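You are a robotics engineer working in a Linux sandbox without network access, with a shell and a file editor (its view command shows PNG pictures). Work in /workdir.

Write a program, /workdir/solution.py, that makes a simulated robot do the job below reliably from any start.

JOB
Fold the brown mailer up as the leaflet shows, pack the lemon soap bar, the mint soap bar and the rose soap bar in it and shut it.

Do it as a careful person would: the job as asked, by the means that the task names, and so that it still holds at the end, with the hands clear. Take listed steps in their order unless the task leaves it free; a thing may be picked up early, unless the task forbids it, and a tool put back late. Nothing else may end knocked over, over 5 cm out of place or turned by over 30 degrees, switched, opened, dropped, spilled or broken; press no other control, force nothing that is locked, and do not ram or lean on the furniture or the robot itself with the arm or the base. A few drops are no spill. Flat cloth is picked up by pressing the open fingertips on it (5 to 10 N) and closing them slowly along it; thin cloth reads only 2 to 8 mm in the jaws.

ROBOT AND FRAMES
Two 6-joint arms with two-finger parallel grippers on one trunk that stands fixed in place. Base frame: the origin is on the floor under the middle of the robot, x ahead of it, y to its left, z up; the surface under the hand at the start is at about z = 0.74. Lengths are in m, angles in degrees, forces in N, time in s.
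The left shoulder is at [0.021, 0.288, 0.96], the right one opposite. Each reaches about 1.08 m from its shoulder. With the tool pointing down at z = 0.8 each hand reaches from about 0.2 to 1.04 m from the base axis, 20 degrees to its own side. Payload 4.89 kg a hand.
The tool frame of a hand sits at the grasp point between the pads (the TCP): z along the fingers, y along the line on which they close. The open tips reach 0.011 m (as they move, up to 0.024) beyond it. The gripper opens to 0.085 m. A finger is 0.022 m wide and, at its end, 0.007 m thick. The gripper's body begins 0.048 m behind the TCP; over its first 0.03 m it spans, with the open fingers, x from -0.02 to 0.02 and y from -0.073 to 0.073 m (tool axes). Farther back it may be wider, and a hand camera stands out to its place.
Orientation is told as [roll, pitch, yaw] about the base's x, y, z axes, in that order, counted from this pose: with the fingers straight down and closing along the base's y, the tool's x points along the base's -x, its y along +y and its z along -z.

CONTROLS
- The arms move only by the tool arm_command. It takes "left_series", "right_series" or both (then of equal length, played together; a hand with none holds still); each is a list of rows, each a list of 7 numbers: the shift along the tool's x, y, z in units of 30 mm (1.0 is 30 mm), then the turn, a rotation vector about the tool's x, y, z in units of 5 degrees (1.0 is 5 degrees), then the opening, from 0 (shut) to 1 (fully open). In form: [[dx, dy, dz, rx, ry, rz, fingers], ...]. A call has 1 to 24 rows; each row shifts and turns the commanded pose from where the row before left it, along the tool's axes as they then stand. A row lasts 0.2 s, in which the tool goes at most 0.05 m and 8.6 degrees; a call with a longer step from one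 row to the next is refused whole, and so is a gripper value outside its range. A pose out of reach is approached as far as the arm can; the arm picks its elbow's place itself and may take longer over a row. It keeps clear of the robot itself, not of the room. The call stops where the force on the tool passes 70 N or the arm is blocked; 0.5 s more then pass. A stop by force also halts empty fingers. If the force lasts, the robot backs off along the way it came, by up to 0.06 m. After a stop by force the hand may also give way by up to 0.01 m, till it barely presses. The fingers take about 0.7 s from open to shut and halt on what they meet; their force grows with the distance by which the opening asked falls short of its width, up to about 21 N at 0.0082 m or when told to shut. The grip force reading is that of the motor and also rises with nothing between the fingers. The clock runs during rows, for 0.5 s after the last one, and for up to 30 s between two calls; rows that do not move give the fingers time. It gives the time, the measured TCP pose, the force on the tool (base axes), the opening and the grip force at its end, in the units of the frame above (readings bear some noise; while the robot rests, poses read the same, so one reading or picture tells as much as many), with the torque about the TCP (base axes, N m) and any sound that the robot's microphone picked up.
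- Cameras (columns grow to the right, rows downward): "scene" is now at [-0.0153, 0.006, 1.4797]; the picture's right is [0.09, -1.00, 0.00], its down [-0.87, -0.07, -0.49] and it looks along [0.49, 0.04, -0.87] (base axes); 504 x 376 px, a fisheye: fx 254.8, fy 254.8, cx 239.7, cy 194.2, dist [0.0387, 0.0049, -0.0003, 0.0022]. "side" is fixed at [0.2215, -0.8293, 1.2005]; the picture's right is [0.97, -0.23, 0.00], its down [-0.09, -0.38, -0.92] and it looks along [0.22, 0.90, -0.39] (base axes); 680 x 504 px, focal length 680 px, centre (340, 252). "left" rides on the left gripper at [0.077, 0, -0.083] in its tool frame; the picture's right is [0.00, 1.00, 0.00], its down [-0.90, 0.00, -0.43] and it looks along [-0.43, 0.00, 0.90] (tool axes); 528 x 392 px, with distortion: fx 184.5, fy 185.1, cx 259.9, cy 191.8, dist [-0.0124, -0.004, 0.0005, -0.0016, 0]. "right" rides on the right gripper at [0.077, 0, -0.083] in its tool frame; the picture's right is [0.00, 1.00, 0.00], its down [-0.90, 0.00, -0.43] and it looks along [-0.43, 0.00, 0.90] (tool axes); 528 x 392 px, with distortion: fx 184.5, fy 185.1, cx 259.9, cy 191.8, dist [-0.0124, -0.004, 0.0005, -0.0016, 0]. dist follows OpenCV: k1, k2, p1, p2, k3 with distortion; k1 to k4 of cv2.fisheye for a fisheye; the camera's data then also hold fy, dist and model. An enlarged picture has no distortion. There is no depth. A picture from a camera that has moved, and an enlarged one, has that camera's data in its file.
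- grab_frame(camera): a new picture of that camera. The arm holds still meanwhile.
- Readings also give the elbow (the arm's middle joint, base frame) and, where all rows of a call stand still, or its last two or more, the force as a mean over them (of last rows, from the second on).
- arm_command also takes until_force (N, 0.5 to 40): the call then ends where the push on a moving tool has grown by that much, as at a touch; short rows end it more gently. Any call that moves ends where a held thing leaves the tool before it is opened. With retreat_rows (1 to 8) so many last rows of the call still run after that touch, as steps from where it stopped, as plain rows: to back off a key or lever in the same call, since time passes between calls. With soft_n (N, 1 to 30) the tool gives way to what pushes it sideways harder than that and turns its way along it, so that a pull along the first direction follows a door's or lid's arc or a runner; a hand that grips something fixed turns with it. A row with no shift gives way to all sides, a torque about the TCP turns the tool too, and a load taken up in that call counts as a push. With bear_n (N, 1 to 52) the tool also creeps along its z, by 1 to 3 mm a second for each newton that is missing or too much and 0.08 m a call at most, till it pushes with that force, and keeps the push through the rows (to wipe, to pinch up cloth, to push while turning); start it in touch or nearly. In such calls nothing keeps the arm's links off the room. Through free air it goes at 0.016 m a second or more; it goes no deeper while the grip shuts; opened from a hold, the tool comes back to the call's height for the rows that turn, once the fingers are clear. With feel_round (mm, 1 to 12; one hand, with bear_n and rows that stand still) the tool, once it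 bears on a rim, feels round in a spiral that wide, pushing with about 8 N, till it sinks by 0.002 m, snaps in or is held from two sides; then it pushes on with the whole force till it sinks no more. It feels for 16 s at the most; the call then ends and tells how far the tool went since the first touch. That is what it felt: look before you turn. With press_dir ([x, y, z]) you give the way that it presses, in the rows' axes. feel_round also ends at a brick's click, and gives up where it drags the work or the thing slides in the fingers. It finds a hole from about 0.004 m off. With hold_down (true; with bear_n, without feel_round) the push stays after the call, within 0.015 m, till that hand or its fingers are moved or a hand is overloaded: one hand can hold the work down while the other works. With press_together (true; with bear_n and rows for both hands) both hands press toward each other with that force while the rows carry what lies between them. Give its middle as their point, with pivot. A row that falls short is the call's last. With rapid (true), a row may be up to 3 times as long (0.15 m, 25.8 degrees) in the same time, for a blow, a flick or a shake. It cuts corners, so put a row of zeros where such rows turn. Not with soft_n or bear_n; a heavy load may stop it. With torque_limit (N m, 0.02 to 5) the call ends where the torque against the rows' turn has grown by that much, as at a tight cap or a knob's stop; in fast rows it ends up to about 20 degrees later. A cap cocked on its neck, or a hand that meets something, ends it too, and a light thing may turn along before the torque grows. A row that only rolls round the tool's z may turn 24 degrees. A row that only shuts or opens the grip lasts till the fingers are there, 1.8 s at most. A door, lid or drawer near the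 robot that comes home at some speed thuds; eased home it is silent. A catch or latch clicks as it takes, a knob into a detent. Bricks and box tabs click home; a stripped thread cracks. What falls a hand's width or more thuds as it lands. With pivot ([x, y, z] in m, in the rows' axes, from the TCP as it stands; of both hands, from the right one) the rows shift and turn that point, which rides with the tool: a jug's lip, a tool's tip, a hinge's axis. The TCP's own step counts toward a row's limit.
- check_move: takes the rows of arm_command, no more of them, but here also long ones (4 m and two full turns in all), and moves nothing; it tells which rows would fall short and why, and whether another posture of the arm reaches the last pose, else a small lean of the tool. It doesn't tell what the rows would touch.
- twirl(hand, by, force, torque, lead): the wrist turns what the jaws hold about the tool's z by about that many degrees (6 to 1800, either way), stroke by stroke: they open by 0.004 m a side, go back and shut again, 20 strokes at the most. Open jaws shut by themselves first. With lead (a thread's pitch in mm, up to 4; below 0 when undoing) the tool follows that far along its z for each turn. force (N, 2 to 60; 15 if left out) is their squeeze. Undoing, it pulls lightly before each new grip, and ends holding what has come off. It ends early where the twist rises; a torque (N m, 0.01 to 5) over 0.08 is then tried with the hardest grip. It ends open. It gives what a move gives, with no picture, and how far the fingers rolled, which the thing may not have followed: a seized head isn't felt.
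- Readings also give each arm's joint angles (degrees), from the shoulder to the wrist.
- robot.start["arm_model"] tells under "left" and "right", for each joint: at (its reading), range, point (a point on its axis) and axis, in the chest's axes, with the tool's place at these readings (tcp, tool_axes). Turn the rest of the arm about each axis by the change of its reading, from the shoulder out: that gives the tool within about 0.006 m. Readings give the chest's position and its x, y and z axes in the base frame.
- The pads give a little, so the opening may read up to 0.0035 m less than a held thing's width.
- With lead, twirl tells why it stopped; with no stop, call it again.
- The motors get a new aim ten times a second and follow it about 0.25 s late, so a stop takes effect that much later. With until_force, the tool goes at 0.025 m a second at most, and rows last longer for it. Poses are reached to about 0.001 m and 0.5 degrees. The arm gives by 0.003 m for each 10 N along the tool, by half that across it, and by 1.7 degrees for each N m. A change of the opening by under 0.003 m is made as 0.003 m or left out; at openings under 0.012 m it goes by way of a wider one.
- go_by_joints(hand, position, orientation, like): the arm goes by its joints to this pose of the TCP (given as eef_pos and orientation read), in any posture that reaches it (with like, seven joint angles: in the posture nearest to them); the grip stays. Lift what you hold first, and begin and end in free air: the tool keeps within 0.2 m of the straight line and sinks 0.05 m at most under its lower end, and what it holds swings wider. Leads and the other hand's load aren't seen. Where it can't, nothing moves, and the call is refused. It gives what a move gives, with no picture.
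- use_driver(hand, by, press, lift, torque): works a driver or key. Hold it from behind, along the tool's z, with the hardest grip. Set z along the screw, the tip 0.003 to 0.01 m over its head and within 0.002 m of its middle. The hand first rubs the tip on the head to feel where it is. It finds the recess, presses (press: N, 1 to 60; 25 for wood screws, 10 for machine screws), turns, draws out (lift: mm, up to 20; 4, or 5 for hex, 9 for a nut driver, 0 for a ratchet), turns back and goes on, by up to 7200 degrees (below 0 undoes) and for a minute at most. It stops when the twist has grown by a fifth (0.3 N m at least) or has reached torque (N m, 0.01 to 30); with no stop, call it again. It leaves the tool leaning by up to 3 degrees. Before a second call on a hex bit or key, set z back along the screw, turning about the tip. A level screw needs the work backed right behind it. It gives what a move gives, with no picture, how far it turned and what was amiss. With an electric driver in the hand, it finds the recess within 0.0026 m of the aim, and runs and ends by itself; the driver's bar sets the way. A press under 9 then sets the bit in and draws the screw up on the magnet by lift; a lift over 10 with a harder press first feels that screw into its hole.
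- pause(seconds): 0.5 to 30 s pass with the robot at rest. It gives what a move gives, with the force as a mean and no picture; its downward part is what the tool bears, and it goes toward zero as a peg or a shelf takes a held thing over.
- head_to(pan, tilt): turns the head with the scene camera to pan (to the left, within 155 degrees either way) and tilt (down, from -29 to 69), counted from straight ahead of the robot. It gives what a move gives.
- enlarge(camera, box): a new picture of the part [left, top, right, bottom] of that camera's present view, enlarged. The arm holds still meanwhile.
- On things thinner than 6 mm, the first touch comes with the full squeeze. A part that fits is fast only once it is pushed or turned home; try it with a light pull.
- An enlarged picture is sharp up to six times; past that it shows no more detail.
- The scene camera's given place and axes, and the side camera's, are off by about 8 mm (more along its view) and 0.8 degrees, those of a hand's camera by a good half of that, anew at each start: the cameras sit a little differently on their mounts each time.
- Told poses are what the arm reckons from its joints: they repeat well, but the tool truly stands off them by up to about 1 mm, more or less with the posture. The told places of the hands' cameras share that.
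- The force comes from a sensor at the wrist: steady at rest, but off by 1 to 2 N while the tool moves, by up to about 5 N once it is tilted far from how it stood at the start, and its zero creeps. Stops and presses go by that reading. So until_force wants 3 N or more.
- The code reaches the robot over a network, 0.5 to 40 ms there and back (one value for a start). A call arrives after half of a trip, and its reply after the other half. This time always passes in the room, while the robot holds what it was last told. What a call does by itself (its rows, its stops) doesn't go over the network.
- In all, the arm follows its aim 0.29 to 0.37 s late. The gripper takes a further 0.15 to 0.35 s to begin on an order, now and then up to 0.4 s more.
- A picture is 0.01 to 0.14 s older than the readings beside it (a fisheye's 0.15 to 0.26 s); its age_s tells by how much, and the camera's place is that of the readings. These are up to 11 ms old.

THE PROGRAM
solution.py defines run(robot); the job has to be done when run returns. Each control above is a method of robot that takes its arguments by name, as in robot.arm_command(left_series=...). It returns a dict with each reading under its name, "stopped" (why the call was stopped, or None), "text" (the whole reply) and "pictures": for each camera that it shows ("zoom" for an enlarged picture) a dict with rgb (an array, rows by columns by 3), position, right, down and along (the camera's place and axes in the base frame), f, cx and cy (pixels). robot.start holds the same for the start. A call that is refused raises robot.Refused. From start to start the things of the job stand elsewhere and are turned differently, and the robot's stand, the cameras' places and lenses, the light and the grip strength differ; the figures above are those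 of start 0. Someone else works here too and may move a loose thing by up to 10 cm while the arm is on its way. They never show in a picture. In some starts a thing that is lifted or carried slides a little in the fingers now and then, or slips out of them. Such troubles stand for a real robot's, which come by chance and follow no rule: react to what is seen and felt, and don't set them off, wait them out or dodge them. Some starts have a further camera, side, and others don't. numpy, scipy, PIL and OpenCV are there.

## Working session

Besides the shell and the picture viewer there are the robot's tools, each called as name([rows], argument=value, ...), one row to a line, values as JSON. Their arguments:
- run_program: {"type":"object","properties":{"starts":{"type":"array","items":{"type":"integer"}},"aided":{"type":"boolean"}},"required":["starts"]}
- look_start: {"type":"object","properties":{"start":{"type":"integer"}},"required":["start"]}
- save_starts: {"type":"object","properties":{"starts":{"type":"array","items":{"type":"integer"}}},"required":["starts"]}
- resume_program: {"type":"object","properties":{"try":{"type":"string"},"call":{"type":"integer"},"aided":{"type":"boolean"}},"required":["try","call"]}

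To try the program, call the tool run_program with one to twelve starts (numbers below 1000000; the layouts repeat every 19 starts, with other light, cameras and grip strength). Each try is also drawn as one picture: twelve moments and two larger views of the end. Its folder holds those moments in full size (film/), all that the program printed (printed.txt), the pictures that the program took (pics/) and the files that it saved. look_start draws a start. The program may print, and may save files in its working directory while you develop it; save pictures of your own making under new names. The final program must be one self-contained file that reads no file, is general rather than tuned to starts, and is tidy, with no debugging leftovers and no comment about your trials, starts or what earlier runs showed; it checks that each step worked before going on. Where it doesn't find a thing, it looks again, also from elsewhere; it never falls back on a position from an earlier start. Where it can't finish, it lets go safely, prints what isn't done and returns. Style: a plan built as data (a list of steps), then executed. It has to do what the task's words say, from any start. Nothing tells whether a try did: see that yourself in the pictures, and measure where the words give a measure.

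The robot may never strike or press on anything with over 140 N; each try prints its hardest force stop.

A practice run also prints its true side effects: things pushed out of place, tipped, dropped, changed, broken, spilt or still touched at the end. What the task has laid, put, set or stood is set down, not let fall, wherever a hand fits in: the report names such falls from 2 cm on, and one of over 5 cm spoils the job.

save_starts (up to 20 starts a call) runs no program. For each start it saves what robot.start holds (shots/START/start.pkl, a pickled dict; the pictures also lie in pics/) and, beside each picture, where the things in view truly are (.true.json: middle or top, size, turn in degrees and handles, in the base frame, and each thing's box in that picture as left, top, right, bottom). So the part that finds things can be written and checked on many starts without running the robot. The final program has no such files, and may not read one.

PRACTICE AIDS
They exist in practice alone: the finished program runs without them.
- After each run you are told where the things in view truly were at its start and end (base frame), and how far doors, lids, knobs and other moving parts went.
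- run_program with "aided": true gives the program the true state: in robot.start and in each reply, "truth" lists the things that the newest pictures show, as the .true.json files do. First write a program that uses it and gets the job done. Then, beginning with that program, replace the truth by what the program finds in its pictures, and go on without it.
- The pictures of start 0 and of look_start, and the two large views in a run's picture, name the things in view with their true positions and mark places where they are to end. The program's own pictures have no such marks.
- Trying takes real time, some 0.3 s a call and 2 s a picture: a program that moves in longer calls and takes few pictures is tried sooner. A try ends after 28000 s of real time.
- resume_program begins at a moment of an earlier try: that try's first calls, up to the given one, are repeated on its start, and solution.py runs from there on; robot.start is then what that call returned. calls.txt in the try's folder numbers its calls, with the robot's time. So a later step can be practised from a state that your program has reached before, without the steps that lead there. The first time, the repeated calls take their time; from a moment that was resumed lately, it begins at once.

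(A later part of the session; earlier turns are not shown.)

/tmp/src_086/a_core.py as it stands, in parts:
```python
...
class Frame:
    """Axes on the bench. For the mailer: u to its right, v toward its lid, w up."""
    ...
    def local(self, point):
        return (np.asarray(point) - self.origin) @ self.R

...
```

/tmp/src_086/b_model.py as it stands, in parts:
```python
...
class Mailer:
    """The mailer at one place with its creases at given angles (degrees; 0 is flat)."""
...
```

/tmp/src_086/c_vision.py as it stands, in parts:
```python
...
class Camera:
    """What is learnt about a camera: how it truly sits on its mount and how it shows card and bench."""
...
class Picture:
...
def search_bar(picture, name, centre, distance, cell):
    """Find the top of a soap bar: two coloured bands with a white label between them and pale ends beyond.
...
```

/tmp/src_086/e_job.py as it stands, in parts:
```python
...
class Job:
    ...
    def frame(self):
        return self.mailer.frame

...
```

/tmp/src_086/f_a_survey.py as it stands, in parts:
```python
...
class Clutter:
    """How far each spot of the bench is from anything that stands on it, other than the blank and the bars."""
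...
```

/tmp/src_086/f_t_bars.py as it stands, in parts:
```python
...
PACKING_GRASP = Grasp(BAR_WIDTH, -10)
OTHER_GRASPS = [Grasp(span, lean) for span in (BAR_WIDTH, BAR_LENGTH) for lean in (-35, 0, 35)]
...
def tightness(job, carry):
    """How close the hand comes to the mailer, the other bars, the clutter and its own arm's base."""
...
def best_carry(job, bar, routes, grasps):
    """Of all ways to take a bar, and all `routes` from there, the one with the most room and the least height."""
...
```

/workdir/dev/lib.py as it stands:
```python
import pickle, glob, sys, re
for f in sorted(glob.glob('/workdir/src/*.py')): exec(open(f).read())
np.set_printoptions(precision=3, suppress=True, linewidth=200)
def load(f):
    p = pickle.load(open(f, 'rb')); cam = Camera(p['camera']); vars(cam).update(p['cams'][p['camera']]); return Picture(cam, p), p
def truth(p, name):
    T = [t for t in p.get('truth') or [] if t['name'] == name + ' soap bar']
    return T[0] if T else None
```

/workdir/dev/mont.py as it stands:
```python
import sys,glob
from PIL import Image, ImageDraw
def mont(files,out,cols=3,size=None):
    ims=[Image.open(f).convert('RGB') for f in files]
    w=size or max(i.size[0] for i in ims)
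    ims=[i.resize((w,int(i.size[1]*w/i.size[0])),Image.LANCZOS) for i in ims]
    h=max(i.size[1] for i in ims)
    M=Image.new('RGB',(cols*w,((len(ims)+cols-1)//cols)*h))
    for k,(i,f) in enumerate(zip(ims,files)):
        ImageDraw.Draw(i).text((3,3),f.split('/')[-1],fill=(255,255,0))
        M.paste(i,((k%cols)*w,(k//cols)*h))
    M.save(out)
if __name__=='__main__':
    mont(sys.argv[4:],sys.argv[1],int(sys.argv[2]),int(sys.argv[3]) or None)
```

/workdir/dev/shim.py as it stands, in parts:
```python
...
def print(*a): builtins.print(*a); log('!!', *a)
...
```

View /workdir/runs/086_start218/film.png

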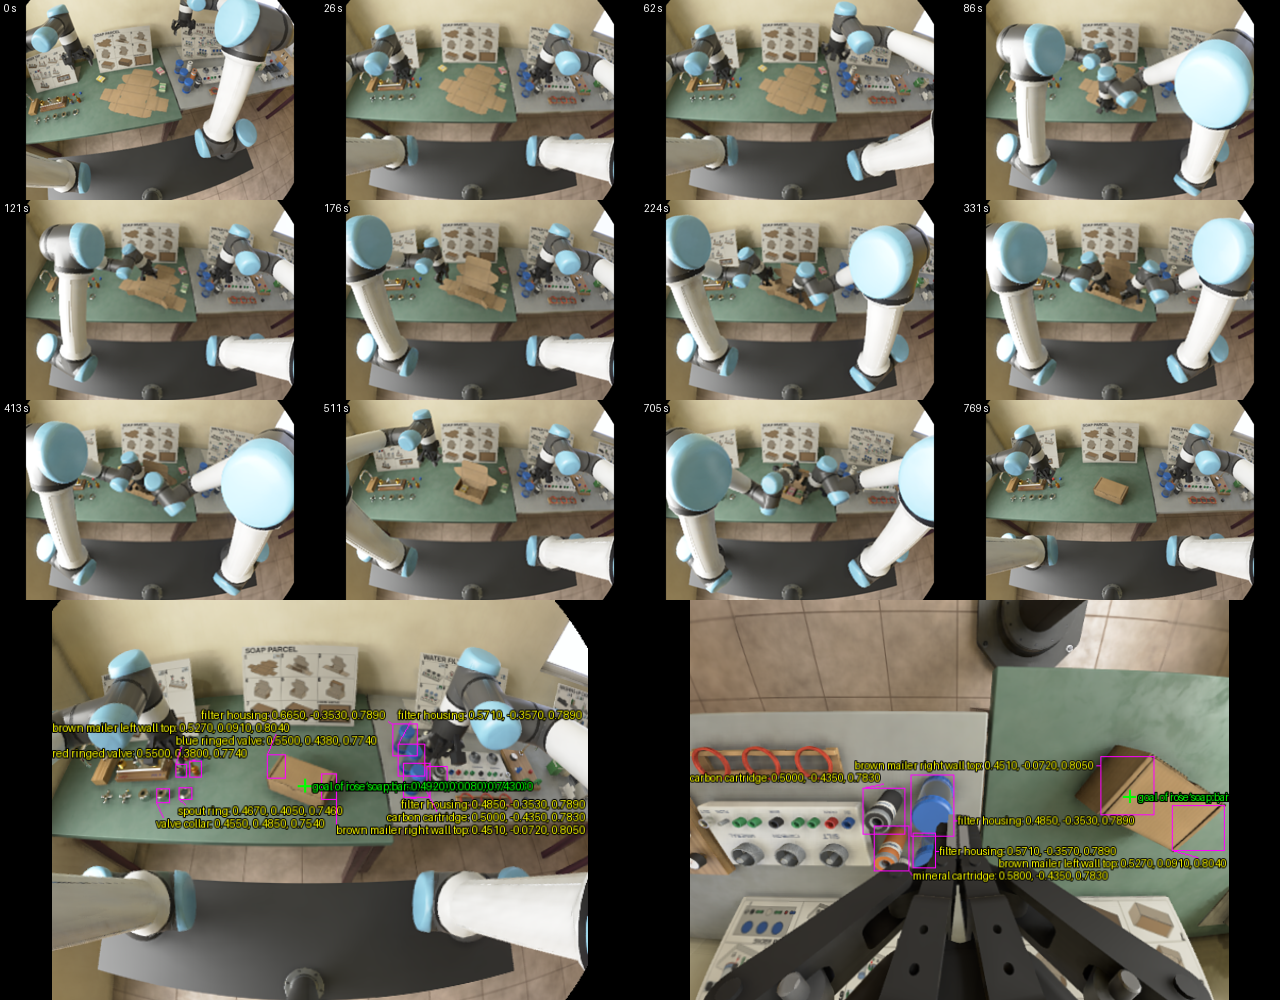

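```bash
cd /workdir && cat dev/build; ls dev; sed -n 1,200p dev/dbg.py 2>/dev/null | head -120
```

```text
#!/usr/bin/env python3
"""build [final] [last=N] [resume=runs/x/sNN.pkl] [extra=file.py]"""
import sys, glob, zlib, base64, pickle, subprocess
o = dict((a.split('=', 1) + [''])[:2] for a in sys.argv[1:])
s = ''.join(open(f).read() for f in sorted(glob.glob('/workdir/src/*.py')))
if 'final' not in o:
    r = base64.b64encode(zlib.compress(open(o['resume'], 'rb').read())).decode() if 'resume' in o else ''
    if r: print('resume at call', pickle.load(open(o['resume'], 'rb'))['n'])
    s += open('/workdir/dev/shim.py').read() + 'RESUME = %r\nLAST = %s\n' % (r, o.get('last', None))
    if 'extra' in o: s += open(o['extra']).read()
compile(s, 'solution.py', 'exec'); open('/workdir/solution.py', 'w').write(s)
subprocess.run('python3 -m pyflakes /workdir/solution.py 2>/dev/null | grep -v redefinition', shell=True)
a_core.py
b_dbg.py
build
c_walls.py
cam.py
d
d_ears.py
drift.py
e_side.py
ear.py
ear2.py
ear3.py
f_pack.py
fake.py
g_shut.py
geo.py
ik.py
kin.py
l
lay.py
lib.py
m
mk
mont.py
old
opt.py
ov.py
pk.py
reg.py
s
shim.py
sub.py
t.py
t2.py
t3.py
t4.py
t5.py
t6.py
t7.py
t8.py
top.py
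v1.py
vt.py
x.py
x1.py
x2.py
x3.py
x4.py
x5.py
x6.py
```

```bash
cd /workdir && cat dev/shim.py; cat dev/s; dev/build
```

```text
# ================================================================ DEBUG SHIM
import pickle, time, traceback, builtins
np.set_printoptions(precision=1, suppress=True, linewidth=200)
_log = open('log.txt', 'w')
def log(*a): _log.write(' '.join(str(x) for x in a) + '\n'); _log.flush()
def print(*a): builtins.print(*a); log('!!', *a)
PIV = {'left outer wall': (-93, 0), 'right outer wall': (93, 0), 'back wall': (0, 51.7), 'front wall': (0, -51.7)}
CEN = {'left lid wing': (-105.5, 164.2), 'right lid wing': (105.5, 164.2), 'left back ear': (-112.7, 81.5), 'right back ear': (112.7, 81.5), 'left front ear': (-112.7, -81.5), 'right front ear': (112.7, -81.5),
       'left inner wall': (-193.8, 0), 'right inner wall': (193.8, 0), 'left wall top': (-159.7, 0), 'right wall top': (159.7, 0), 'left outer wall': (-124.7, 0), 'right outer wall': (124.7, 0), 'tuck flap': (0, 242.3), 'lid': (0, 164.4), 'back wall': (0, 83.2), 'front wall': (0, -82.5)}
def true_frame(rep):
    A, B = [], []; yaw0 = None
    for t in rep.get('truth') or []:
        n = t['name'][13:]
        if t['name'] == 'brown mailer': A.append((0, 0)); B.append(t['centre'][:2]); yaw0 = t['yaw']
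        if t['name'].startswith('brown mailer '):
            if n in PIV: A.append(PIV[n]); B.append(t['pivot'][:2])
            if n in CEN and t['centre'][2] < .7425: A.append(CEN[n]); B.append(t['centre'][:2])
    if yaw0 is None: return None
    A = np.array(A, float); B = np.array(B) * 1000; a, b_ = A - A.mean(0), B - B.mean(0)
    yaw = np.degrees(np.arctan2((a[:, 0] * b_[:, 1] - a[:, 1] * b_[:, 0]).sum(), (a * b_).sum())) if len(A) > 2 else yaw0
    o = B.mean(0) - rot('z', yaw)[:2, :2] @ A.mean(0)
    return Frame(o[0], o[1], 740, yaw)
_seen, G = {}, {'job': None, 'n': 0, 'rep': {}, 'step': ''}
def off(M, T): d = M.local(T.origin); return np.array([d[0], d[1], (T.yaw - M.yaw + 180) % 360 - 180])
def angles(rep):
    out = []; job = G['job']; T = true_frame(rep)
    if T and job.mailer:
        v = off(job.frame, T)
        if 'M' not in _seen or np.abs((v - _seen['M']) * [1, 1, 2]).max() > .9: out.append('M%.1f,%.1f/%.1f' % tuple(v)); _seen['M'] = v
    for t in rep.get('truth') or []:
        if 'now' in t and 'mailer' in t['name']:
            k = ''.join(w[0] for w in t['name'].split()[2:]).upper()
            if abs(t['now'] - _seen.get(k, 0)) > 1.9: out.append(k + '=%.0f' % t['now']); _seen[k] = t['now']
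        if t['name'].endswith('soap bar') and 'goal' not in t['name'] and job.mailer:
            v = np.r_[np.array(t['centre']) * 1000, t['yaw']]; k = t['name'][:4]
            if k not in _seen or np.abs(v - _seen[k]).max() > 2.5:
                _seen[k] = v; out.append('%s(%.0f,%.0f,%.0f/%.0f%s)' % (k, *job.frame.local(v[:3]), (v[3] - job.frame.yaw + 90) % 180 - 90, '/t%s' % t['tilt'] if t.get('tilt') else ''))
        if 'mailer' not in t['name'] and 'soap bar' not in t['name'] and 'centre' in t:
            v = np.array(t['centre']) * 1000; K = _seen.setdefault('_' + t['name'], [])
            d = [np.abs(v - w).max() for w in K]
            if not d or min(d) > 1.6:
                if d and min(d) < 30: out.append('MOVED %s %s' % (t['name'], v))
                K.append(v)
    return ' '.join(sorted(out))
class Spy:
    def __init__(s, robot): s._r = robot; s.start = robot.start; s.Refused = robot.Refused
    def __getattr__(s, name):
        def call(**k):
            r = getattr(s._r, name)(**k); G['n'] += 1; G['rep'] = r
            if name in ('enlarge', 'grab_frame'):
                p = dict(r['pictures']['zoom' if name == 'enlarge' else k['camera']]); job = G['job']
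                p.update(camera=k['camera'], tag=G['step'], truth=r.get('truth'), cams={n: dict(vars(c)) for n, c in job.cameras.items()},
                         mailer=job.mailer and (*job.frame.origin, job.frame.yaw, job.mailer.angles))
                pickle.dump(p, open('v%03d.pkl' % G['n'], 'wb'))
            if r.get('stopped'): log('   (%d %s)' % (G['n'], r['stopped'][:75]))
            for l in r['text'].split('\n'):
                if 'heard' in l or 'out of reach' in l: log('   (%d %s)' % (G['n'], l[:120]))
            return r
        return call
def wrap(cls, name, after):
    f = getattr(cls, name) if cls else globals()[name]
    def g(*a, **k):
        t = time.process_time(); r = f(*a, **k); G['dt'] = time.process_time() - t; after(r, *a, **k); return r
    setattr(cls, name, g) if cls else globals().__setitem__(name, g)
def _moved(r, arms, ways, **k):
    job = G['job']; s = ' %d' % G['n']
    if not job.mailer: return
    for side in ways:
        p = arms.measured(side)
        s += ' %s %.1f,%.1f,%.1f F %.0f,%.0f,%.0f' % (HAND[side][0], *job.frame.local(p.tip), *job.force(side)) + (' w%.1f' % p.width if p.width > 1 else '')
    a = angles(arms.reply)
    if a or r or any(np.abs(job.force(side)).max() > 3.5 or job.frame.local(arms.aim[side].tip)[2] < 100 for side in ways): log(s, '|', a)
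wrap(Arms, 'move', _moved)
def _fit(r, pictures, mailer, loose=(), **k):
    T = true_frame(G['rep'])
    log('  fit %d share %.2f at %s' % (G['n'], r[1], place_of(r[0].frame)), 'err %s' % off(r[0].frame, T) if T else '', ' '.join('%s%.0f' % (''.join(w[0] for w in n.split()), r[0].angles[n]) for n in loose), '%.1fs' % G['dt'])
wrap(None, 'fit', _fit)
wrap(None, 'gauge', lambda r, p, m, name: log('  gauge', name, r, angles(G['rep'])))
def _bar(r, picture, name, centre, distance, cell):
    T = [t for t in G['rep'].get('truth') or [] if t['name'] == name + ' soap bar']
    if r[0] > .1 or distance < 130: log('  bar %d %s %.2f at %s' % (G['n'], name, r[0], np.r_[G['job'].frame.local(r[1].origin)[:2], (r[1].yaw - G['job'].frame.yaw + 90) % 180 - 90]), 'err %s' % np.r_[r[1].origin[:2] - np.array(T[0]['centre'][:2]) * 1000, (r[1].yaw - T[0]['yaw'] + 90) % 180 - 90] if T else '')
wrap(None, 'search_bar', _bar)
wrap(None, 'next_place', lambda r, job, slack: log('  next', r, 'cost now %.0f' % awkwardness(job, place_of(job.frame)), 'z %.1f edge %.0f' % (job.frame.origin[2], job.clutter.front_edge)))
wrap(None, 'best_carry', lambda r, job, bar, routes, grasps: log('  carry', r.side, tuple(r.grasp), 'yaw %.0f' % r.start.yaw, [[*map(int, job.frame.local(f.origin)[:2]), int(w), int(f.yaw)] for f, w in r.stops], 'tight %.0f' % tightness(job, r), '%.1fs' % G['dt']))
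wrap(Job, 'feel_level', lambda r, *a: log('  level %.1f' % r))
def state(job):
    F = lambda f: (*map(float, f.origin), float(f.yaw))
    return dict(mailer=(F(job.frame), job.mailer.angles), cams={n: dict(vars(c)) for n, c in job.cameras.items()}, bars={n: F(b) for n, b in job.bars.items()},
                edge=job.clutter.front_edge, redge=job.clutter.right_edge, room=np.int8(np.clip(job.clutter.room, -120, 120)), aim={s: tuple(p) for s, p in job.arms.aim.items()},
                extra={k: v for k, v in vars(job).items() if k not in ('robot', 'arms', 'cameras', 'wide', 'mailer', 'clutter', 'bars')})
def restore(job, S):
    job.mailer = Mailer(Frame(*S['mailer'][0]), S['mailer'][1]); job.bars = {n: Frame(*b) for n, b in S['bars'].items()}
    for n, c in S['cams'].items(): vars(job.cameras[n]).update(c)
    job.clutter = Clutter.__new__(Clutter); job.clutter.room = np.float32(S['room']); job.clutter.front_edge = S.get('edge', 200); job.clutter.right_edge = S.get('redge', -600); job.arms.aim = {s: Pose(*p) for s, p in S['aim'].items()}
    vars(job).update(S.get('extra', {})); job.wide = job.grab('scene')
def run(robot):
    job = G['job'] = Job(Spy(robot)); plan = build_plan(); first = 0
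    if RESUME:
        import zlib, base64
        S = pickle.loads(zlib.decompress(base64.b64decode(RESUME))); first, G['n'] = S['index'], S['n']; restore(job, S)
    try:
        if 'before' in globals(): before(job)
        for index, step in list(enumerate(plan))[first:LAST]:
            G['step'] = step.name; log('== %d %s (call %d, %.0f s)' % (index, step.name, G['n'], job.arms.reply['clock']))
            if job.clutter: pickle.dump({**state(job), 'index': index, 'n': G['n']}, open('s%02d.pkl' % index, 'wb'))
            if not carry_out(job, step): print('Not done: ' + step.name); break
        if 'after' in globals(): after(job)
    except Exception: log(traceback.format_exc()); raise
    log('ALL', ' '.join('%s=%.0f' % (k, v) for k, v in sorted(_seen.items()) if k.isupper() and k != 'M' and abs(v) > .9)); log('END', job.arms.reply['clock'])
#!/usr/bin/env python3
"""short report on the last n runs"""
import sys, glob, re
n = int(sys.argv[1]) if len(sys.argv) > 1 else 1
last = sorted({d.split('/')[-1][:3] for d in glob.glob('/workdir/runs/*')})[-n:]
for d in sorted(glob.glob('/workdir/runs/*')):
    if d.split('/')[-1][:3] not in last: continue
    try: L = open(d + '/log.txt').read().split('\n')
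    except OSError: print(d, 'no log'); continue
    print('#####', d[9:]); step = ''; worst = [0, 0]; share = 1; fmax = (0, ''); gs = []; clicks = 0
    for i, l in enumerate(L):
        if l.startswith('=='): step = l.split()[1]
        elif l.startswith(('!!', 'ALL', 'END', 'Trace', '  File')) or 'Error' in l: print(step, l[:200])
        elif l.startswith('  next'): print(step, l)
        elif l.startswith('  fit'):
            if step != '0': share = min(share, float(l.split()[3]))
            m = re.search(r'err \[(.*?)\]', l)
            if m and step != '0': e = [float(x) for x in m.group(1).split()]; worst = [max(worst[0], abs(e[0]), abs(e[1])), max(worst[1], abs(e[2]))]
        elif l.startswith('  gauge'): gs.append(re.search(r' (-?\d+)( |$)', l).group(1))
        elif 'heard' in l:
            if 'click' in l: clicks += 1
            else: print(step, l)
        elif 'MOVED' in l: print(step, l[:200])
        elif l.startswith('   (') and 'left the tool' not in l and 'changed by' not in l and step != '0': print(step, l)
        for m in re.finditer(r'F (\S+)', l):
            f = max(abs(float(x)) for x in m.group(1).split(','))
            if f > fmax[0]: fmax = (f, step)
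    print('  worst err', worst, 'share', share, 'fmax', fmax, 'clicks', clicks, 'gauges', ' '.join(gs))
```

run_program(starts=[218], aided=true)

```text
start 218: the program ran to its end; ended at 748 s after 338 calls; force stops 0; side effects: none; picture: runs/087_start218/film.png
truly, at the start (base frame, m): brown mailer middle [0.486, 0.008, 0.741], turned -114.0 degrees; lemon soap bar middle [0.711, 0.223, 0.748], turned 141.0 degrees; brown mailer inside top [0.49, 0.006, 0.743], turned -114.0 degrees; mint soap bar middle [0.532, -0.198, 0.748], turned 70.0 degrees; rose soap bar middle [0.688, -0.221, 0.748], turned 111.0 degrees; filter housing middle [0.665, -0.353, 0.789], turned -90.0 degrees; silt cartridge middle [0.66, -0.435, 0.783], turned -90.0 degrees; filter housing middle [0.575, -0.353, 0.789], turned -90.0 degrees; mineral cartridge middle [0.58, -0.435, 0.783], turned -90.0 degrees; brown mailer left inner wall middle [0.566, 0.185, 0.741], turned to -0.0 degrees (shut 90.0, open 0.0); brown mailer left wall top middle [0.552, 0.154, 0.741], turned to -0.0 degrees (shut 90.0, open 0.0); filter housing middle [0.485, -0.353, 0.789], turned -90.0 degrees; brown mailer left front ear middle [0.458, 0.144, 0.741], turned to -0.0 degrees (shut 90.0, open 0.0); brown mailer left outer wall middle [0.538, 0.122, 0.741], turned to -0.0 degrees (shut 90.0, open 0.0); carbon cartridge middle [0.5, -0.435, 0.783], turned -90.0 degrees; red ringed valve middle [0.55, 0.38, 0.774], turned -90.0 degrees
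truly, at the end (base frame, m): brown mailer middle [0.491, 0.012, 0.741], turned -115.0 degrees; lemon soap bar middle [0.516, 0.06, 0.751], turned 62.0 degrees; brown mailer inside top [0.495, 0.01, 0.743], turned -115.0 degrees; mint soap bar middle [0.471, -0.039, 0.751], turned 69.0 degrees; rose soap bar middle [0.494, 0.011, 0.751], turned 65.0 degrees; filter housing middle [0.485, -0.353, 0.789], turned -90.0 degrees; carbon cartridge middle [0.5, -0.435, 0.783], turned -90.0 degrees; filter housing middle [0.575, -0.353, 0.789], turned -90.0 degrees; spout ring middle [0.467, 0.405, 0.746], turned -90.0 degrees; red ringed valve middle [0.55, 0.38, 0.774], turned -90.0 degrees; mineral cartridge middle [0.58, -0.435, 0.783], turned -90.0 degrees; blue ringed valve middle [0.55, 0.438, 0.774], turned -90.0 degrees; valve collar middle [0.455, 0.485, 0.754], turned -90.0 degrees; brown mailer left wall top middle [0.529, 0.094, 0.805], turned to 87.0 degrees (shut 90.0, open 0.0); brown mailer right wall top middle [0.453, -0.07, 0.804], turned to 93.0 degrees (shut 90.0, open 0.0); brown mailer left front ear middle [0.503, 0.106, 0.772], turned to 89.4 degrees (shut 90.0, open 0.0)
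truly, parts that move: brown mailer left inner wall turns from 90 (shut) to 0 (open) degrees: -0 at the start, -0 to 139.3 on the way, 92.3 at the end; brown mailer left wall top turns from 90 (shut) to 0 (open) degrees: -0 at the start, -0.5 to 89.4 on the way, 87 at the end; brown mailer left front ear turns from 90 (shut) to 0 (open) degrees: -0 at the start, -43.5 to 151.8 on the way, 89.4 at the end; brown mailer left outer wall turns from 90 (shut) to 0 (open) degrees: -0 at the start, -0 to 90.5 on the way, 89.6 at the end; brown mailer right inner wall turns from 90 (shut) to 0 (open) degrees: -0 at the start, -0 to 139.5 on the way, 86.3 at the end; brown mailer right wall top turns from 90 (shut) to 0 (open) degrees: -0 at the start, -0 to 94.1 on the way, 93 at the end; brown mailer back wall turns from 90 (shut) to 0 (open) degrees: -0 at the start, -0.1 to 147.4 on the way, 91 at the end; brown mailer left back ear turns from 90 (shut) to 0 (open) degrees: 0 at the start, -26.7 to 160.9 on the way, 89.5 at the end
```

```bash
cd /workdir && ls runs/086_start218/pics/*.png | xargs -n1 basename | sed 's/.png//' | tr '\n' ' '; sed -n 262,300p runs/086_start218/calls.txt | tr '\n' ';'; grep -n "carry\|^==\|MOVED" runs/087_start218/log.txt | cut -c1-200 | grep -v "== [2-9] "
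```

```text
000_left 000_right 000_scene 000_side 004_scene 011_right 015_right 018_right 023_left 027_left 030_left 034_scene 035_zoom 036_zoom 037_zoom 042_right 053_zoom 054_zoom 055_zoom 062_zoom 082_zoom 087_zoom 113_zoom 118_zoom 129_zoom 133_zoom 144_zoom 149_zoom 157_zoom 160_left 166_zoom 176_zoom 180_zoom 189_zoom 192_right 197_zoom 205_zoom 210_zoom 234_zoom 239_zoom 264_zoom 268_left 273_zoom 281_left 287_right 292_zoom 301_right 306_right 316_zoom 317_zoom 319_zoom 322_right 327_zoom 334_right 341_zoom 351_zoom 355_zoom 365_zoom 369_zoom 379_zoom 383_zoom 397_zoom 400_left 262 543.5 s arm_command;263 547.5 s arm_command;264 548.5 s pause;265 548.5 s grab_frame;266 550.0 s arm_command;267 552.5 s arm_command;268 554.3 s arm_command;269 556.6 s arm_command;270 559.2 s arm_command;271 560.2 s arm_command;272 563.1 s arm_command;273 565.5 s arm_command;274 567.1 s arm_command;275 567.1 s enlarge;276 567.2 s enlarge;277 567.2 s enlarge;278 573.8 s arm_command;279 574.8 s pause;280 574.8 s grab_frame;281 576.2 s arm_command;282 578.7 s arm_command;283 580.5 s arm_command;284 584.5 s arm_command;285 584.5 s enlarge;286 586.2 s arm_command;287 589.7 s arm_command;288 591.7 s arm_command;289 593.1 s arm_command;290 594.8 s arm_command;291 595.8 s pause;292 595.8 s grab_frame;293 597.8 s arm_command;294 599.5 s arm_command;295 603.3 s arm_command;296 604.5 s arm_command;297 606.1 s arm_command;298 606.1 s enlarge;299 611.2 s arm_command;300 614.6 s arm_command;1:== 0 find the blank and the bars (call 0, 0 s)
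11:== 1 make room round the blank (call 33, 44 s)
13:  carry 1 (42.0, -10) yaw -111 [[169, 125, 36, -111], [180, 130, 36, -111]] tight 120 0.0s
16:  carry 1 (42.0, -10) yaw -111 [[168, 127, 36, -111], [180, 130, 36, -111]] tight 134 0.0s
143:== 10 fold the right side wall up and roll it in (call 171, 388 s)
172:== 11 fold the left side wall up and roll it in (call 198, 434 s)
201:== 12 pack the lemon soap bar (call 225, 483 s)
202:  carry -1 (42.0, -10) yaw -39 [[-285, 117, 36, -39], [-285, 117, 36, -114], [-260, -24, 36, -114], [-164, -15, 86, -114]] tight 0 0.0s
205:  carry -1 (42.0, -10) yaw -39 [[-285, 117, 36, -39], [-285, 117, 36, -114], [-260, -24, 36, -114], [-164, -15, 86, -114]] tight 0 0.0s
218:== 13 pack the mint soap bar (call 243, 517 s)
219:  carry 1 (42.0, -10) yaw -111 [[185, 127, 36, -111], [220, 127, 36, -111], [220, -25, 36, -111], [165, -15, 86, -114]] tight 0 0.1s
222:  carry 1 (42.0, -10) yaw -111 [[186, 128, 36, -111], [220, 128, 36, -111], [220, -25, 36, -111], [165, -15, 86, -114]] tight 0 0.0s
235:== 14 pack the rose soap bar (call 261, 547 s)
236:  carry 1 (42.0, -10) yaw -69 [[128, 274, 86, -69], [180, 274, 86, -69], [180, -24, 86, -69], [165, -14, 86, -114]] tight 309 0.2s
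239:  carry 1 (42.0, -10) yaw -69 [[130, 277, 86, -69], [180, 277, 86, -69], [180, -24, 86, -69], [165, -14, 86, -114]] tight 340 0.1s
251:== 15 fold the right lid wing in (call 278, 578 s)
264:== 16 fold the left lid wing in (call 291, 618 s)
276:== 17 crease the tuck flap (call 304, 656 s)
287:== 18 shut the lid (call 317, 694 s)
```

```bash
cd /workdir && P=runs/086_start218/pics; python3 dev/mont.py /tmp/m.png 3 420 $P/273_zoom.png $P/287_right.png $P/306_right.png $P/316_zoom.png $P/319_zoom.png $P/322_right.png; sed -n 235,242p runs/087_start218/log.txt | cut -c1-160
```

```text
== 14 pack the rose soap bar (call 261, 547 s)
  carry 1 (42.0, -10) yaw -69 [[128, 274, 86, -69], [180, 274, 86, -69], [180, -24, 86, -69], [165, -14, 86, -114]] tight 309 0.2s
 262 r 137.3,265.9,78.9 F -0,0,1 w58.7 | 
  bar 264 rose 0.27 at [130.2 277.8  45.2] err [ 0.  -0.5  0. ]
  carry 1 (42.0, -10) yaw -69 [[130, 277, 86, -69], [180, 277, 86, -69], [180, -24, 86, -69], [165, -14, 86, -114]] tight 340 0.1s
 265 r 136.2,273.0,52.8 F -0,0,1 w58.7 | 
 266 r 130.7,278.0,8.1 F 0,-0,1 w58.7 | 
 267 r 130.4,278.3,9.2 F -1,1,-0 w42.1 | 
```

View /tmp/m.png

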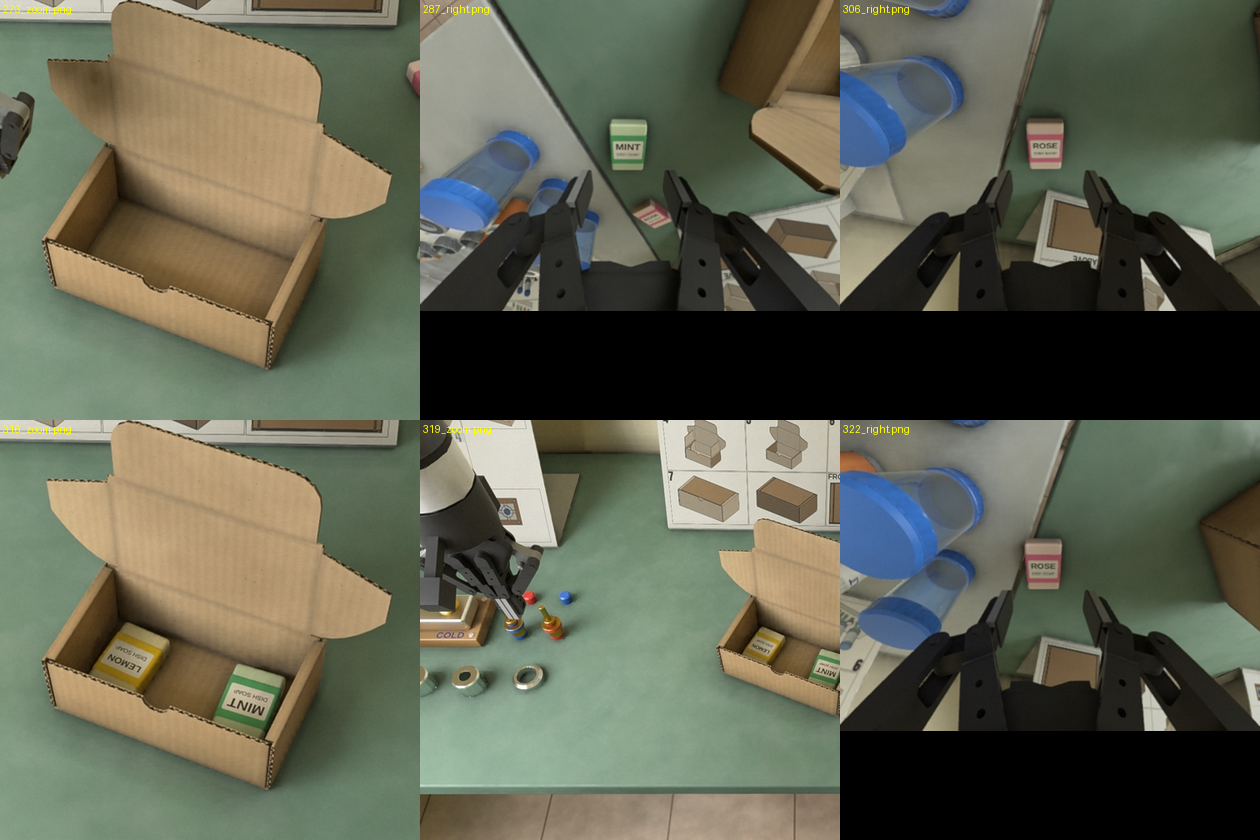

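```bash
cd /workdir && cat src/f_a_survey.py; sed -n 1,200p src/d_arms.py
```

```text
# ---------------------------------------------------------------- finding the things

CALIBRATION_VIEWS = [(90, -50, 150, 0, -60), (-60, -20, 150, 0, 0), (40, 40, 150, 0, 60)]
PLATFORM_EDGE = 172
BLANK_MIDDLE = np.array([0., 50.])


class Clutter:
    """How far each spot of the bench is from anything that stands on it, other than the blank and the bars."""

    CENTRE, HALF, CELL = np.array([450., 0.]), 600, 4

    def __init__(self, picture, blank, bars):
        view, grid = picture.top_view(np.append(self.CENTRE, blank.frame.origin[2]), self.HALF, self.CELL)
        view, pixels, x, y = cv2.GaussianBlur(view, (0, 0), 1), picture.project(grid), grid[..., 0], grid[..., 1]
        red, green, blue = np.moveaxis(view / picture.camera.bench, -1, 0)
        card = picture.camera.card / picture.camera.bench
        bench = (red < (card[0] / card[1]) ** .25 * green) & (blue < 1.25 * green)
        top = bench & (pick(picture.classes[1], pixels) > .5) & (x > PLATFORM_EDGE + 15)
        self.front_edge = x[top.sum(1) > 70].min()
        ends = (top[abs(x[:, 0] - self.front_edge - 250) < 230].mean(0) < .15) & (y[0] < blank.frame.origin[1] - 150)
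        self.right_edge = y[0, ends].max(initial=y.min() + 60)

        beyond = self.right_edge - y
        grey = np.median(view[(abs(beyond - 35) < 15) & (abs(x - self.front_edge - 250) < 180)], axis=0)
        next_bench = (abs(beyond) < 16) | (beyond > 0) & (abs(view / grey - 1).max(-1) < .25) & (abs(unit(view) - unit(grey)).max(-1) < .04)
        things = [*blank.slabs, *map(bar_corners, bars.values())]
        covered = cv2.dilate(silhouette(picture.shape, [picture.project(thing) for thing in things]), np.ones((7, 7)))
        free = bench | next_bench | (pick(np.float32(covered), pixels) > .5) | (x < self.front_edge + 20 + 55 * (beyond > 0))
        free = cv2.medianBlur(np.uint8(free & (x > PLATFORM_EDGE)), 3)
        inside, outside = (cv2.distanceTransform(mask, cv2.DIST_L2, 5) for mask in (free, 1 - free))
        self.room = (inside - outside) * self.CELL

    def distance(self, points):
        cells = np.clip(np.rint((points[..., :2] - self.CENTRE + self.HALF) / self.CELL), 0, len(self.room) - 1).astype(int)
        return self.room[cells[..., 0], cells[..., 1]]

    def footing(self, points):
        """The same, for what has to stay on this side of the seam between the benches."""
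        return np.minimum(self.distance(points), points[..., 1] - self.right_edge)


def see_bars(job):
    """Note where the scene camera shows the bars lying on the bench."""
    centres = [np.array([520, job.frame.origin[1] + y, job.frame.origin[2] + BAR_HEIGHT]) for y in (-210, 210)]
    pictures = [job.zoom(centre, 290) for centre in centres]
    for name in BAR_HUES:
        strength, bar = max((search_bar(picture, name, centre, 270, 2.) for picture, centre in zip(pictures, centres)),
                            key=lambda found: found[0])
        if strength > BAR_SEEN:
            job.bars[name] = bar


def survey(job):
    """Find the blank, feel the bench's height, calibrate the cameras on the blank, and map what else is there."""
    job.park()
    height = job.frame.origin[2] if job.mailer else 740.
    for pan in (0, 20, -20):
        job.robot.head_to(pan=pan, tilt=60)
        job.wide = job.grab('scene')
        job.mailer = search_mailer(job.wide, Mailer(Frame(*(420 * cos_sin(pan)), height, -90)), 300, 180)
        if job.mailer:
            break
    else:
        raise Trouble('the blank is not in sight')

    above = Frame(*job.frame.point(*BLANK_MIDDLE), -90)
    job.arms.move({1: [above.pose(0, 0, 150), above.pose(0, 0, 35)]})
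    if not job.arms.move({1: [above.pose(0, 0, -30)]}, step=2, guard=5):
        raise Trouble('no surface is felt under the hand')
    above.origin[2] = job.arms.measured(1).tip[2] - CARD
    job.mailer = job.mailer.moved(Frame(*job.frame.origin[:2], above.origin[2], job.frame.yaw))
    job.arms.move({1: [above.pose(0, 0, 150)]})

    pictures = []
    for side in HAND:
        for key in CALIBRATION_VIEWS:
            job.arms.move({side: [above.pose(*key, side=side)]})
            pictures.append(job.grab(HAND[side]))
        job.park()
    job.wide = job.grab('scene')
    pictures.append(job.zoom(above.origin, 260))
    for picture in pictures[1::3] + pictures[-1:]:
        picture.learn_colours(job.mailer)
    job.mailer, _ = fit(pictures[-1:], job.mailer)
    job.mailer, share = fit(pictures, job.mailer, cameras=list(job.cameras.values()), reaches=(24, 20, 16, 10, 6, 4, 4))
    if share < .75:
        raise Trouble('the pictures do not agree on where the blank lies')
    see_bars(job)
    job.clutter = Clutter(job.wide, job.mailer, job.bars)


# ---------------------------------------------------------------- the arms

MAX_ROWS = 24


def between(a, b, count):
    """Poses at equal steps from a (left out) to b."""
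    turn = Rotation.from_matrix(a.R.T @ b.R).as_rotvec()
    return [Pose(a.tip + (b.tip - a.tip) * t, a.R @ Rotation.from_rotvec(turn * t).as_matrix(), a.width + (b.width - a.width) * t)
            for t in np.arange(1, count + 1) / count]


def turn_between(a, b):
    return np.degrees(Rotation.from_matrix(a.R.T @ b.R).magnitude())


def track_along(start, way, step):
    """One pose for each row of a move along a way, at most `step` apart."""
    track = []
    for a, b in zip([start] + way, way):
        rows = max(np.linalg.norm(b.tip - a.tip) / step, turn_between(a, b) / min(8, 3 + step / 4), abs(b.width - a.width) / 22, 1)
        track += between(a, b, int(np.ceil(rows - 1e-6)))
    return track


class Arms:
    def __init__(self, robot):
        self.robot, self.reply = robot, robot.start
        self.aim = {side: self.measured(side) for side in HAND}
        self.clicks = 0

    def measured(self, side):
        R = rot('xyz', self.reply[HAND[side] + '_orientation']) @ DOWN
        width = float(np.clip(self.reply[HAND[side] + '_grip_width'] * 1000, 0, 85))
        return Pose(np.array(self.reply[HAND[side] + '_eef_pos']) * 1000 + R[:, 2] * tip_length(width), R, width)

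    def force(self, side):
        return np.array(self.reply[HAND[side] + '_force'])

    def wait(self, seconds):
        self.reply = self.robot.pause(seconds=seconds)

    def play(self, tracks, guard):
        """Send one call's rows. The fingers get their orders a row early, as they start later than the arm."""
        arguments, aim = {'until_force': guard} if guard else {}, dict(self.aim)
        for side, track in tracks.items():
            rows = arguments[HAND[side] + '_series'] = []
            for pose, following in zip(track[:MAX_ROWS], track[1:] + track[-1:]):
                shift = aim[side].R.T @ (tcp_of(pose) - tcp_of(aim[side])) / 30
                turn = Rotation.from_matrix(aim[side].R.T @ pose.R).as_rotvec(degrees=True) / 5
                rows.append([*map(float, shift), *map(float, turn), float(np.clip(following.width / 85, 0, 1))])
                aim[side] = pose
        self.reply, self.aim = self.robot.arm_command(**arguments), aim
        self.clicks += bool(re.search(r'heard:.*click', self.reply['text']))

    def move(self, ways, step=36., guard=None, carrying=False):
        """Move the hands along {side: poses}. With a guard (N) a touch ends the move; returns whether one did."""
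        tracks = {side: track_along(self.aim[side], way, step) for side, way in ways.items()}
        for _ in range(40):
            length = max(map(len, tracks.values()))
            tracks = {side: track + track[-1:] * (length - len(track)) for side, track in tracks.items()}
            self.play(tracks, guard)
            stopped = self.reply['stopped']
            if stopped:
                wanted, self.aim = self.aim, {side: self.measured(side) for side in HAND}
                if 'left the tool' not in stopped and guard:
                    # A stop also takes the push off a hand that holds the card down.
                    for side in HAND.keys() - ways.keys():
                        if np.linalg.norm(wanted[side].tip - self.aim[side].tip) > 3:
                            self.move({side: [wanted[side]]}, step=4)
                    return True
                if 'left the tool' not in stopped or carrying:
                    raise Trouble(stopped.split(';')[0])
                # Card that slides out from between the fingers stops a call too; go on from there.
                row = re.search(r'row (\d+)', stopped)
                done = min(int(row.group(1)) if row else MAX_ROWS, length) - 1
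                tracks = {side: track_along(self.aim[side], tracks[side][done:] if side in tracks else [wanted[side]], step)
                          for side in HAND}
            elif 'out of reach' in self.reply['text']:
                self.aim.update({side: self.measured(side) for side in tracks})
                raise Trouble('a pose is out of reach')
            elif length <= MAX_ROWS:
                return False
            else:
                tracks = {side: track[MAX_ROWS:] for side, track in tracks.items()}
        raise Trouble('the hands keep being stopped')
```

```bash
cd /workdir && cat > /tmp/edge.py <<'EOF'
exec(open('/workdir/dev/lib.py').read())
import json
from PIL import Image
from types import SimpleNamespace as NS
def mkjob(f):
    S = pickle.load(open(f, 'rb')); job = NS()
    job.mailer = Mailer(Frame(*S['mailer'][0]), S['mailer'][1]); job.frame = job.mailer.frame; job.bars = {}
    job.clutter = Clutter.__new__(Clutter); job.clutter.room = np.float32(S['room']); job.clutter.front_edge = S['edge']; job.clutter.right_edge = S['redge']
    return job, S
if __name__ == '__main__':
    job, S = mkjob('runs/087_start218/s14.pkl')
    d = json.load(open('runs/086_start218/pics/322_right.json')); print(list(d))
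    cam = Camera('right'); vars(cam).update(S['cams']['right'])
    p0 = pickle.load(open('runs/087_start218/v264.pkl', 'rb')); print([ (t['name'], t.get('size')) for t in p0['truth'] if 'housing' in t['name']][:1])
    p = {**p0, **{k: np.array(v) if isinstance(v, list) else v for k, v in d.items()}, 'rgb': np.array(Image.open('runs/086_start218/pics/322_right.png').convert('RGB'))}
    pic = Picture(cam, p)
    s, bar = search_bar(pic, 'rose', np.array([600, -260, 756.]), 110, 1.); print(s, bar.origin, bar.yaw, job.clutter.right_edge)
    for g in (PACKING_GRASP, *OTHER_GRASPS):
        c = best_carry(job, bar, partial(routes_to_mailer, job), [g])
        print(g, round(c.start.yaw), [[*map(int, job.frame.local(f.origin)[:2]), int(w), int(f.yaw)] for f, w in c.stops], round(tightness(job, c)))
    r = job.clutter.room; im = np.uint8(np.clip(128 + 3 * r, 0, 255)); im = np.dstack([im, np.where(r < 0, 0, im), np.where(r < 0, 0, im)])
    for x in (485, 575, 665): cv2.circle(im, (int((-353 + 600) / 4), int((x - 450 + 600) / 4)), 8, (0, 255, 0))
    cv2.circle(im, (int((bar.origin[1] + 600) / 4), int((bar.origin[0] - 450 + 600) / 4)), 5, (0, 0, 255))
    Image.fromarray(np.uint8(im)[::-1, ::-1][40:240]).resize((903, 600), 0).save('/tmp/m.png')
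EOF
python3 /tmp/edge.py
```

```text
['position', 'right', 'down', 'along', 'f', 'cx', 'cy', 'fy', 'dist', 'model', 'age_s']
[('filter housing', [0.057, 0.057, 0.098])]
0.23029026 [ 613. -242.  756.] -69.0 -264.0
Grasp(span=42.0, lean=-10) -69 [[179, 217, 36, -69], [220, 217, 36, -114], [220, -24, 36, -114], [165, -14, 86, -114]] 66
Grasp(span=42.0, lean=-35) -69 [[179, 217, 36, -69], [220, 217, 36, -114], [220, -24, 36, -114], [195, -24, 36, -114], [195, -24, 25, -114]] 1526
Grasp(span=42.0, lean=0) -69 [[179, 217, 36, -69], [220, 217, 36, -69], [220, -24, 36, -69], [195, -24, 36, -69], [195, -24, 25, -69]] 69
Grasp(span=42.0, lean=35) -69 [[179, 217, 260, -69], [179, 217, 260, -114], [180, -24, 260, -114], [195, -24, 260, -114], [195, -24, 25, -114]] 561
Grasp(span=68.0, lean=-35) -159 [[179, 217, 36, -159], [220, 217, 36, -114], [220, -24, 36, -114], [195, -24, 36, -114], [195, -24, 25, -114]] 501
Grasp(span=68.0, lean=0) -159 [[179, 217, 86, -159], [220, 217, 86, -159], [220, -24, 86, -159], [195, -24, 86, -159], [195, -24, 25, -159]] 45
Grasp(span=68.0, lean=35) 21 [[179, 217, 260, 21], [179, 217, 260, 21], [180, -24, 260, 21], [195, -24, 260, 21], [195, -24, 25, 21]] 7
```

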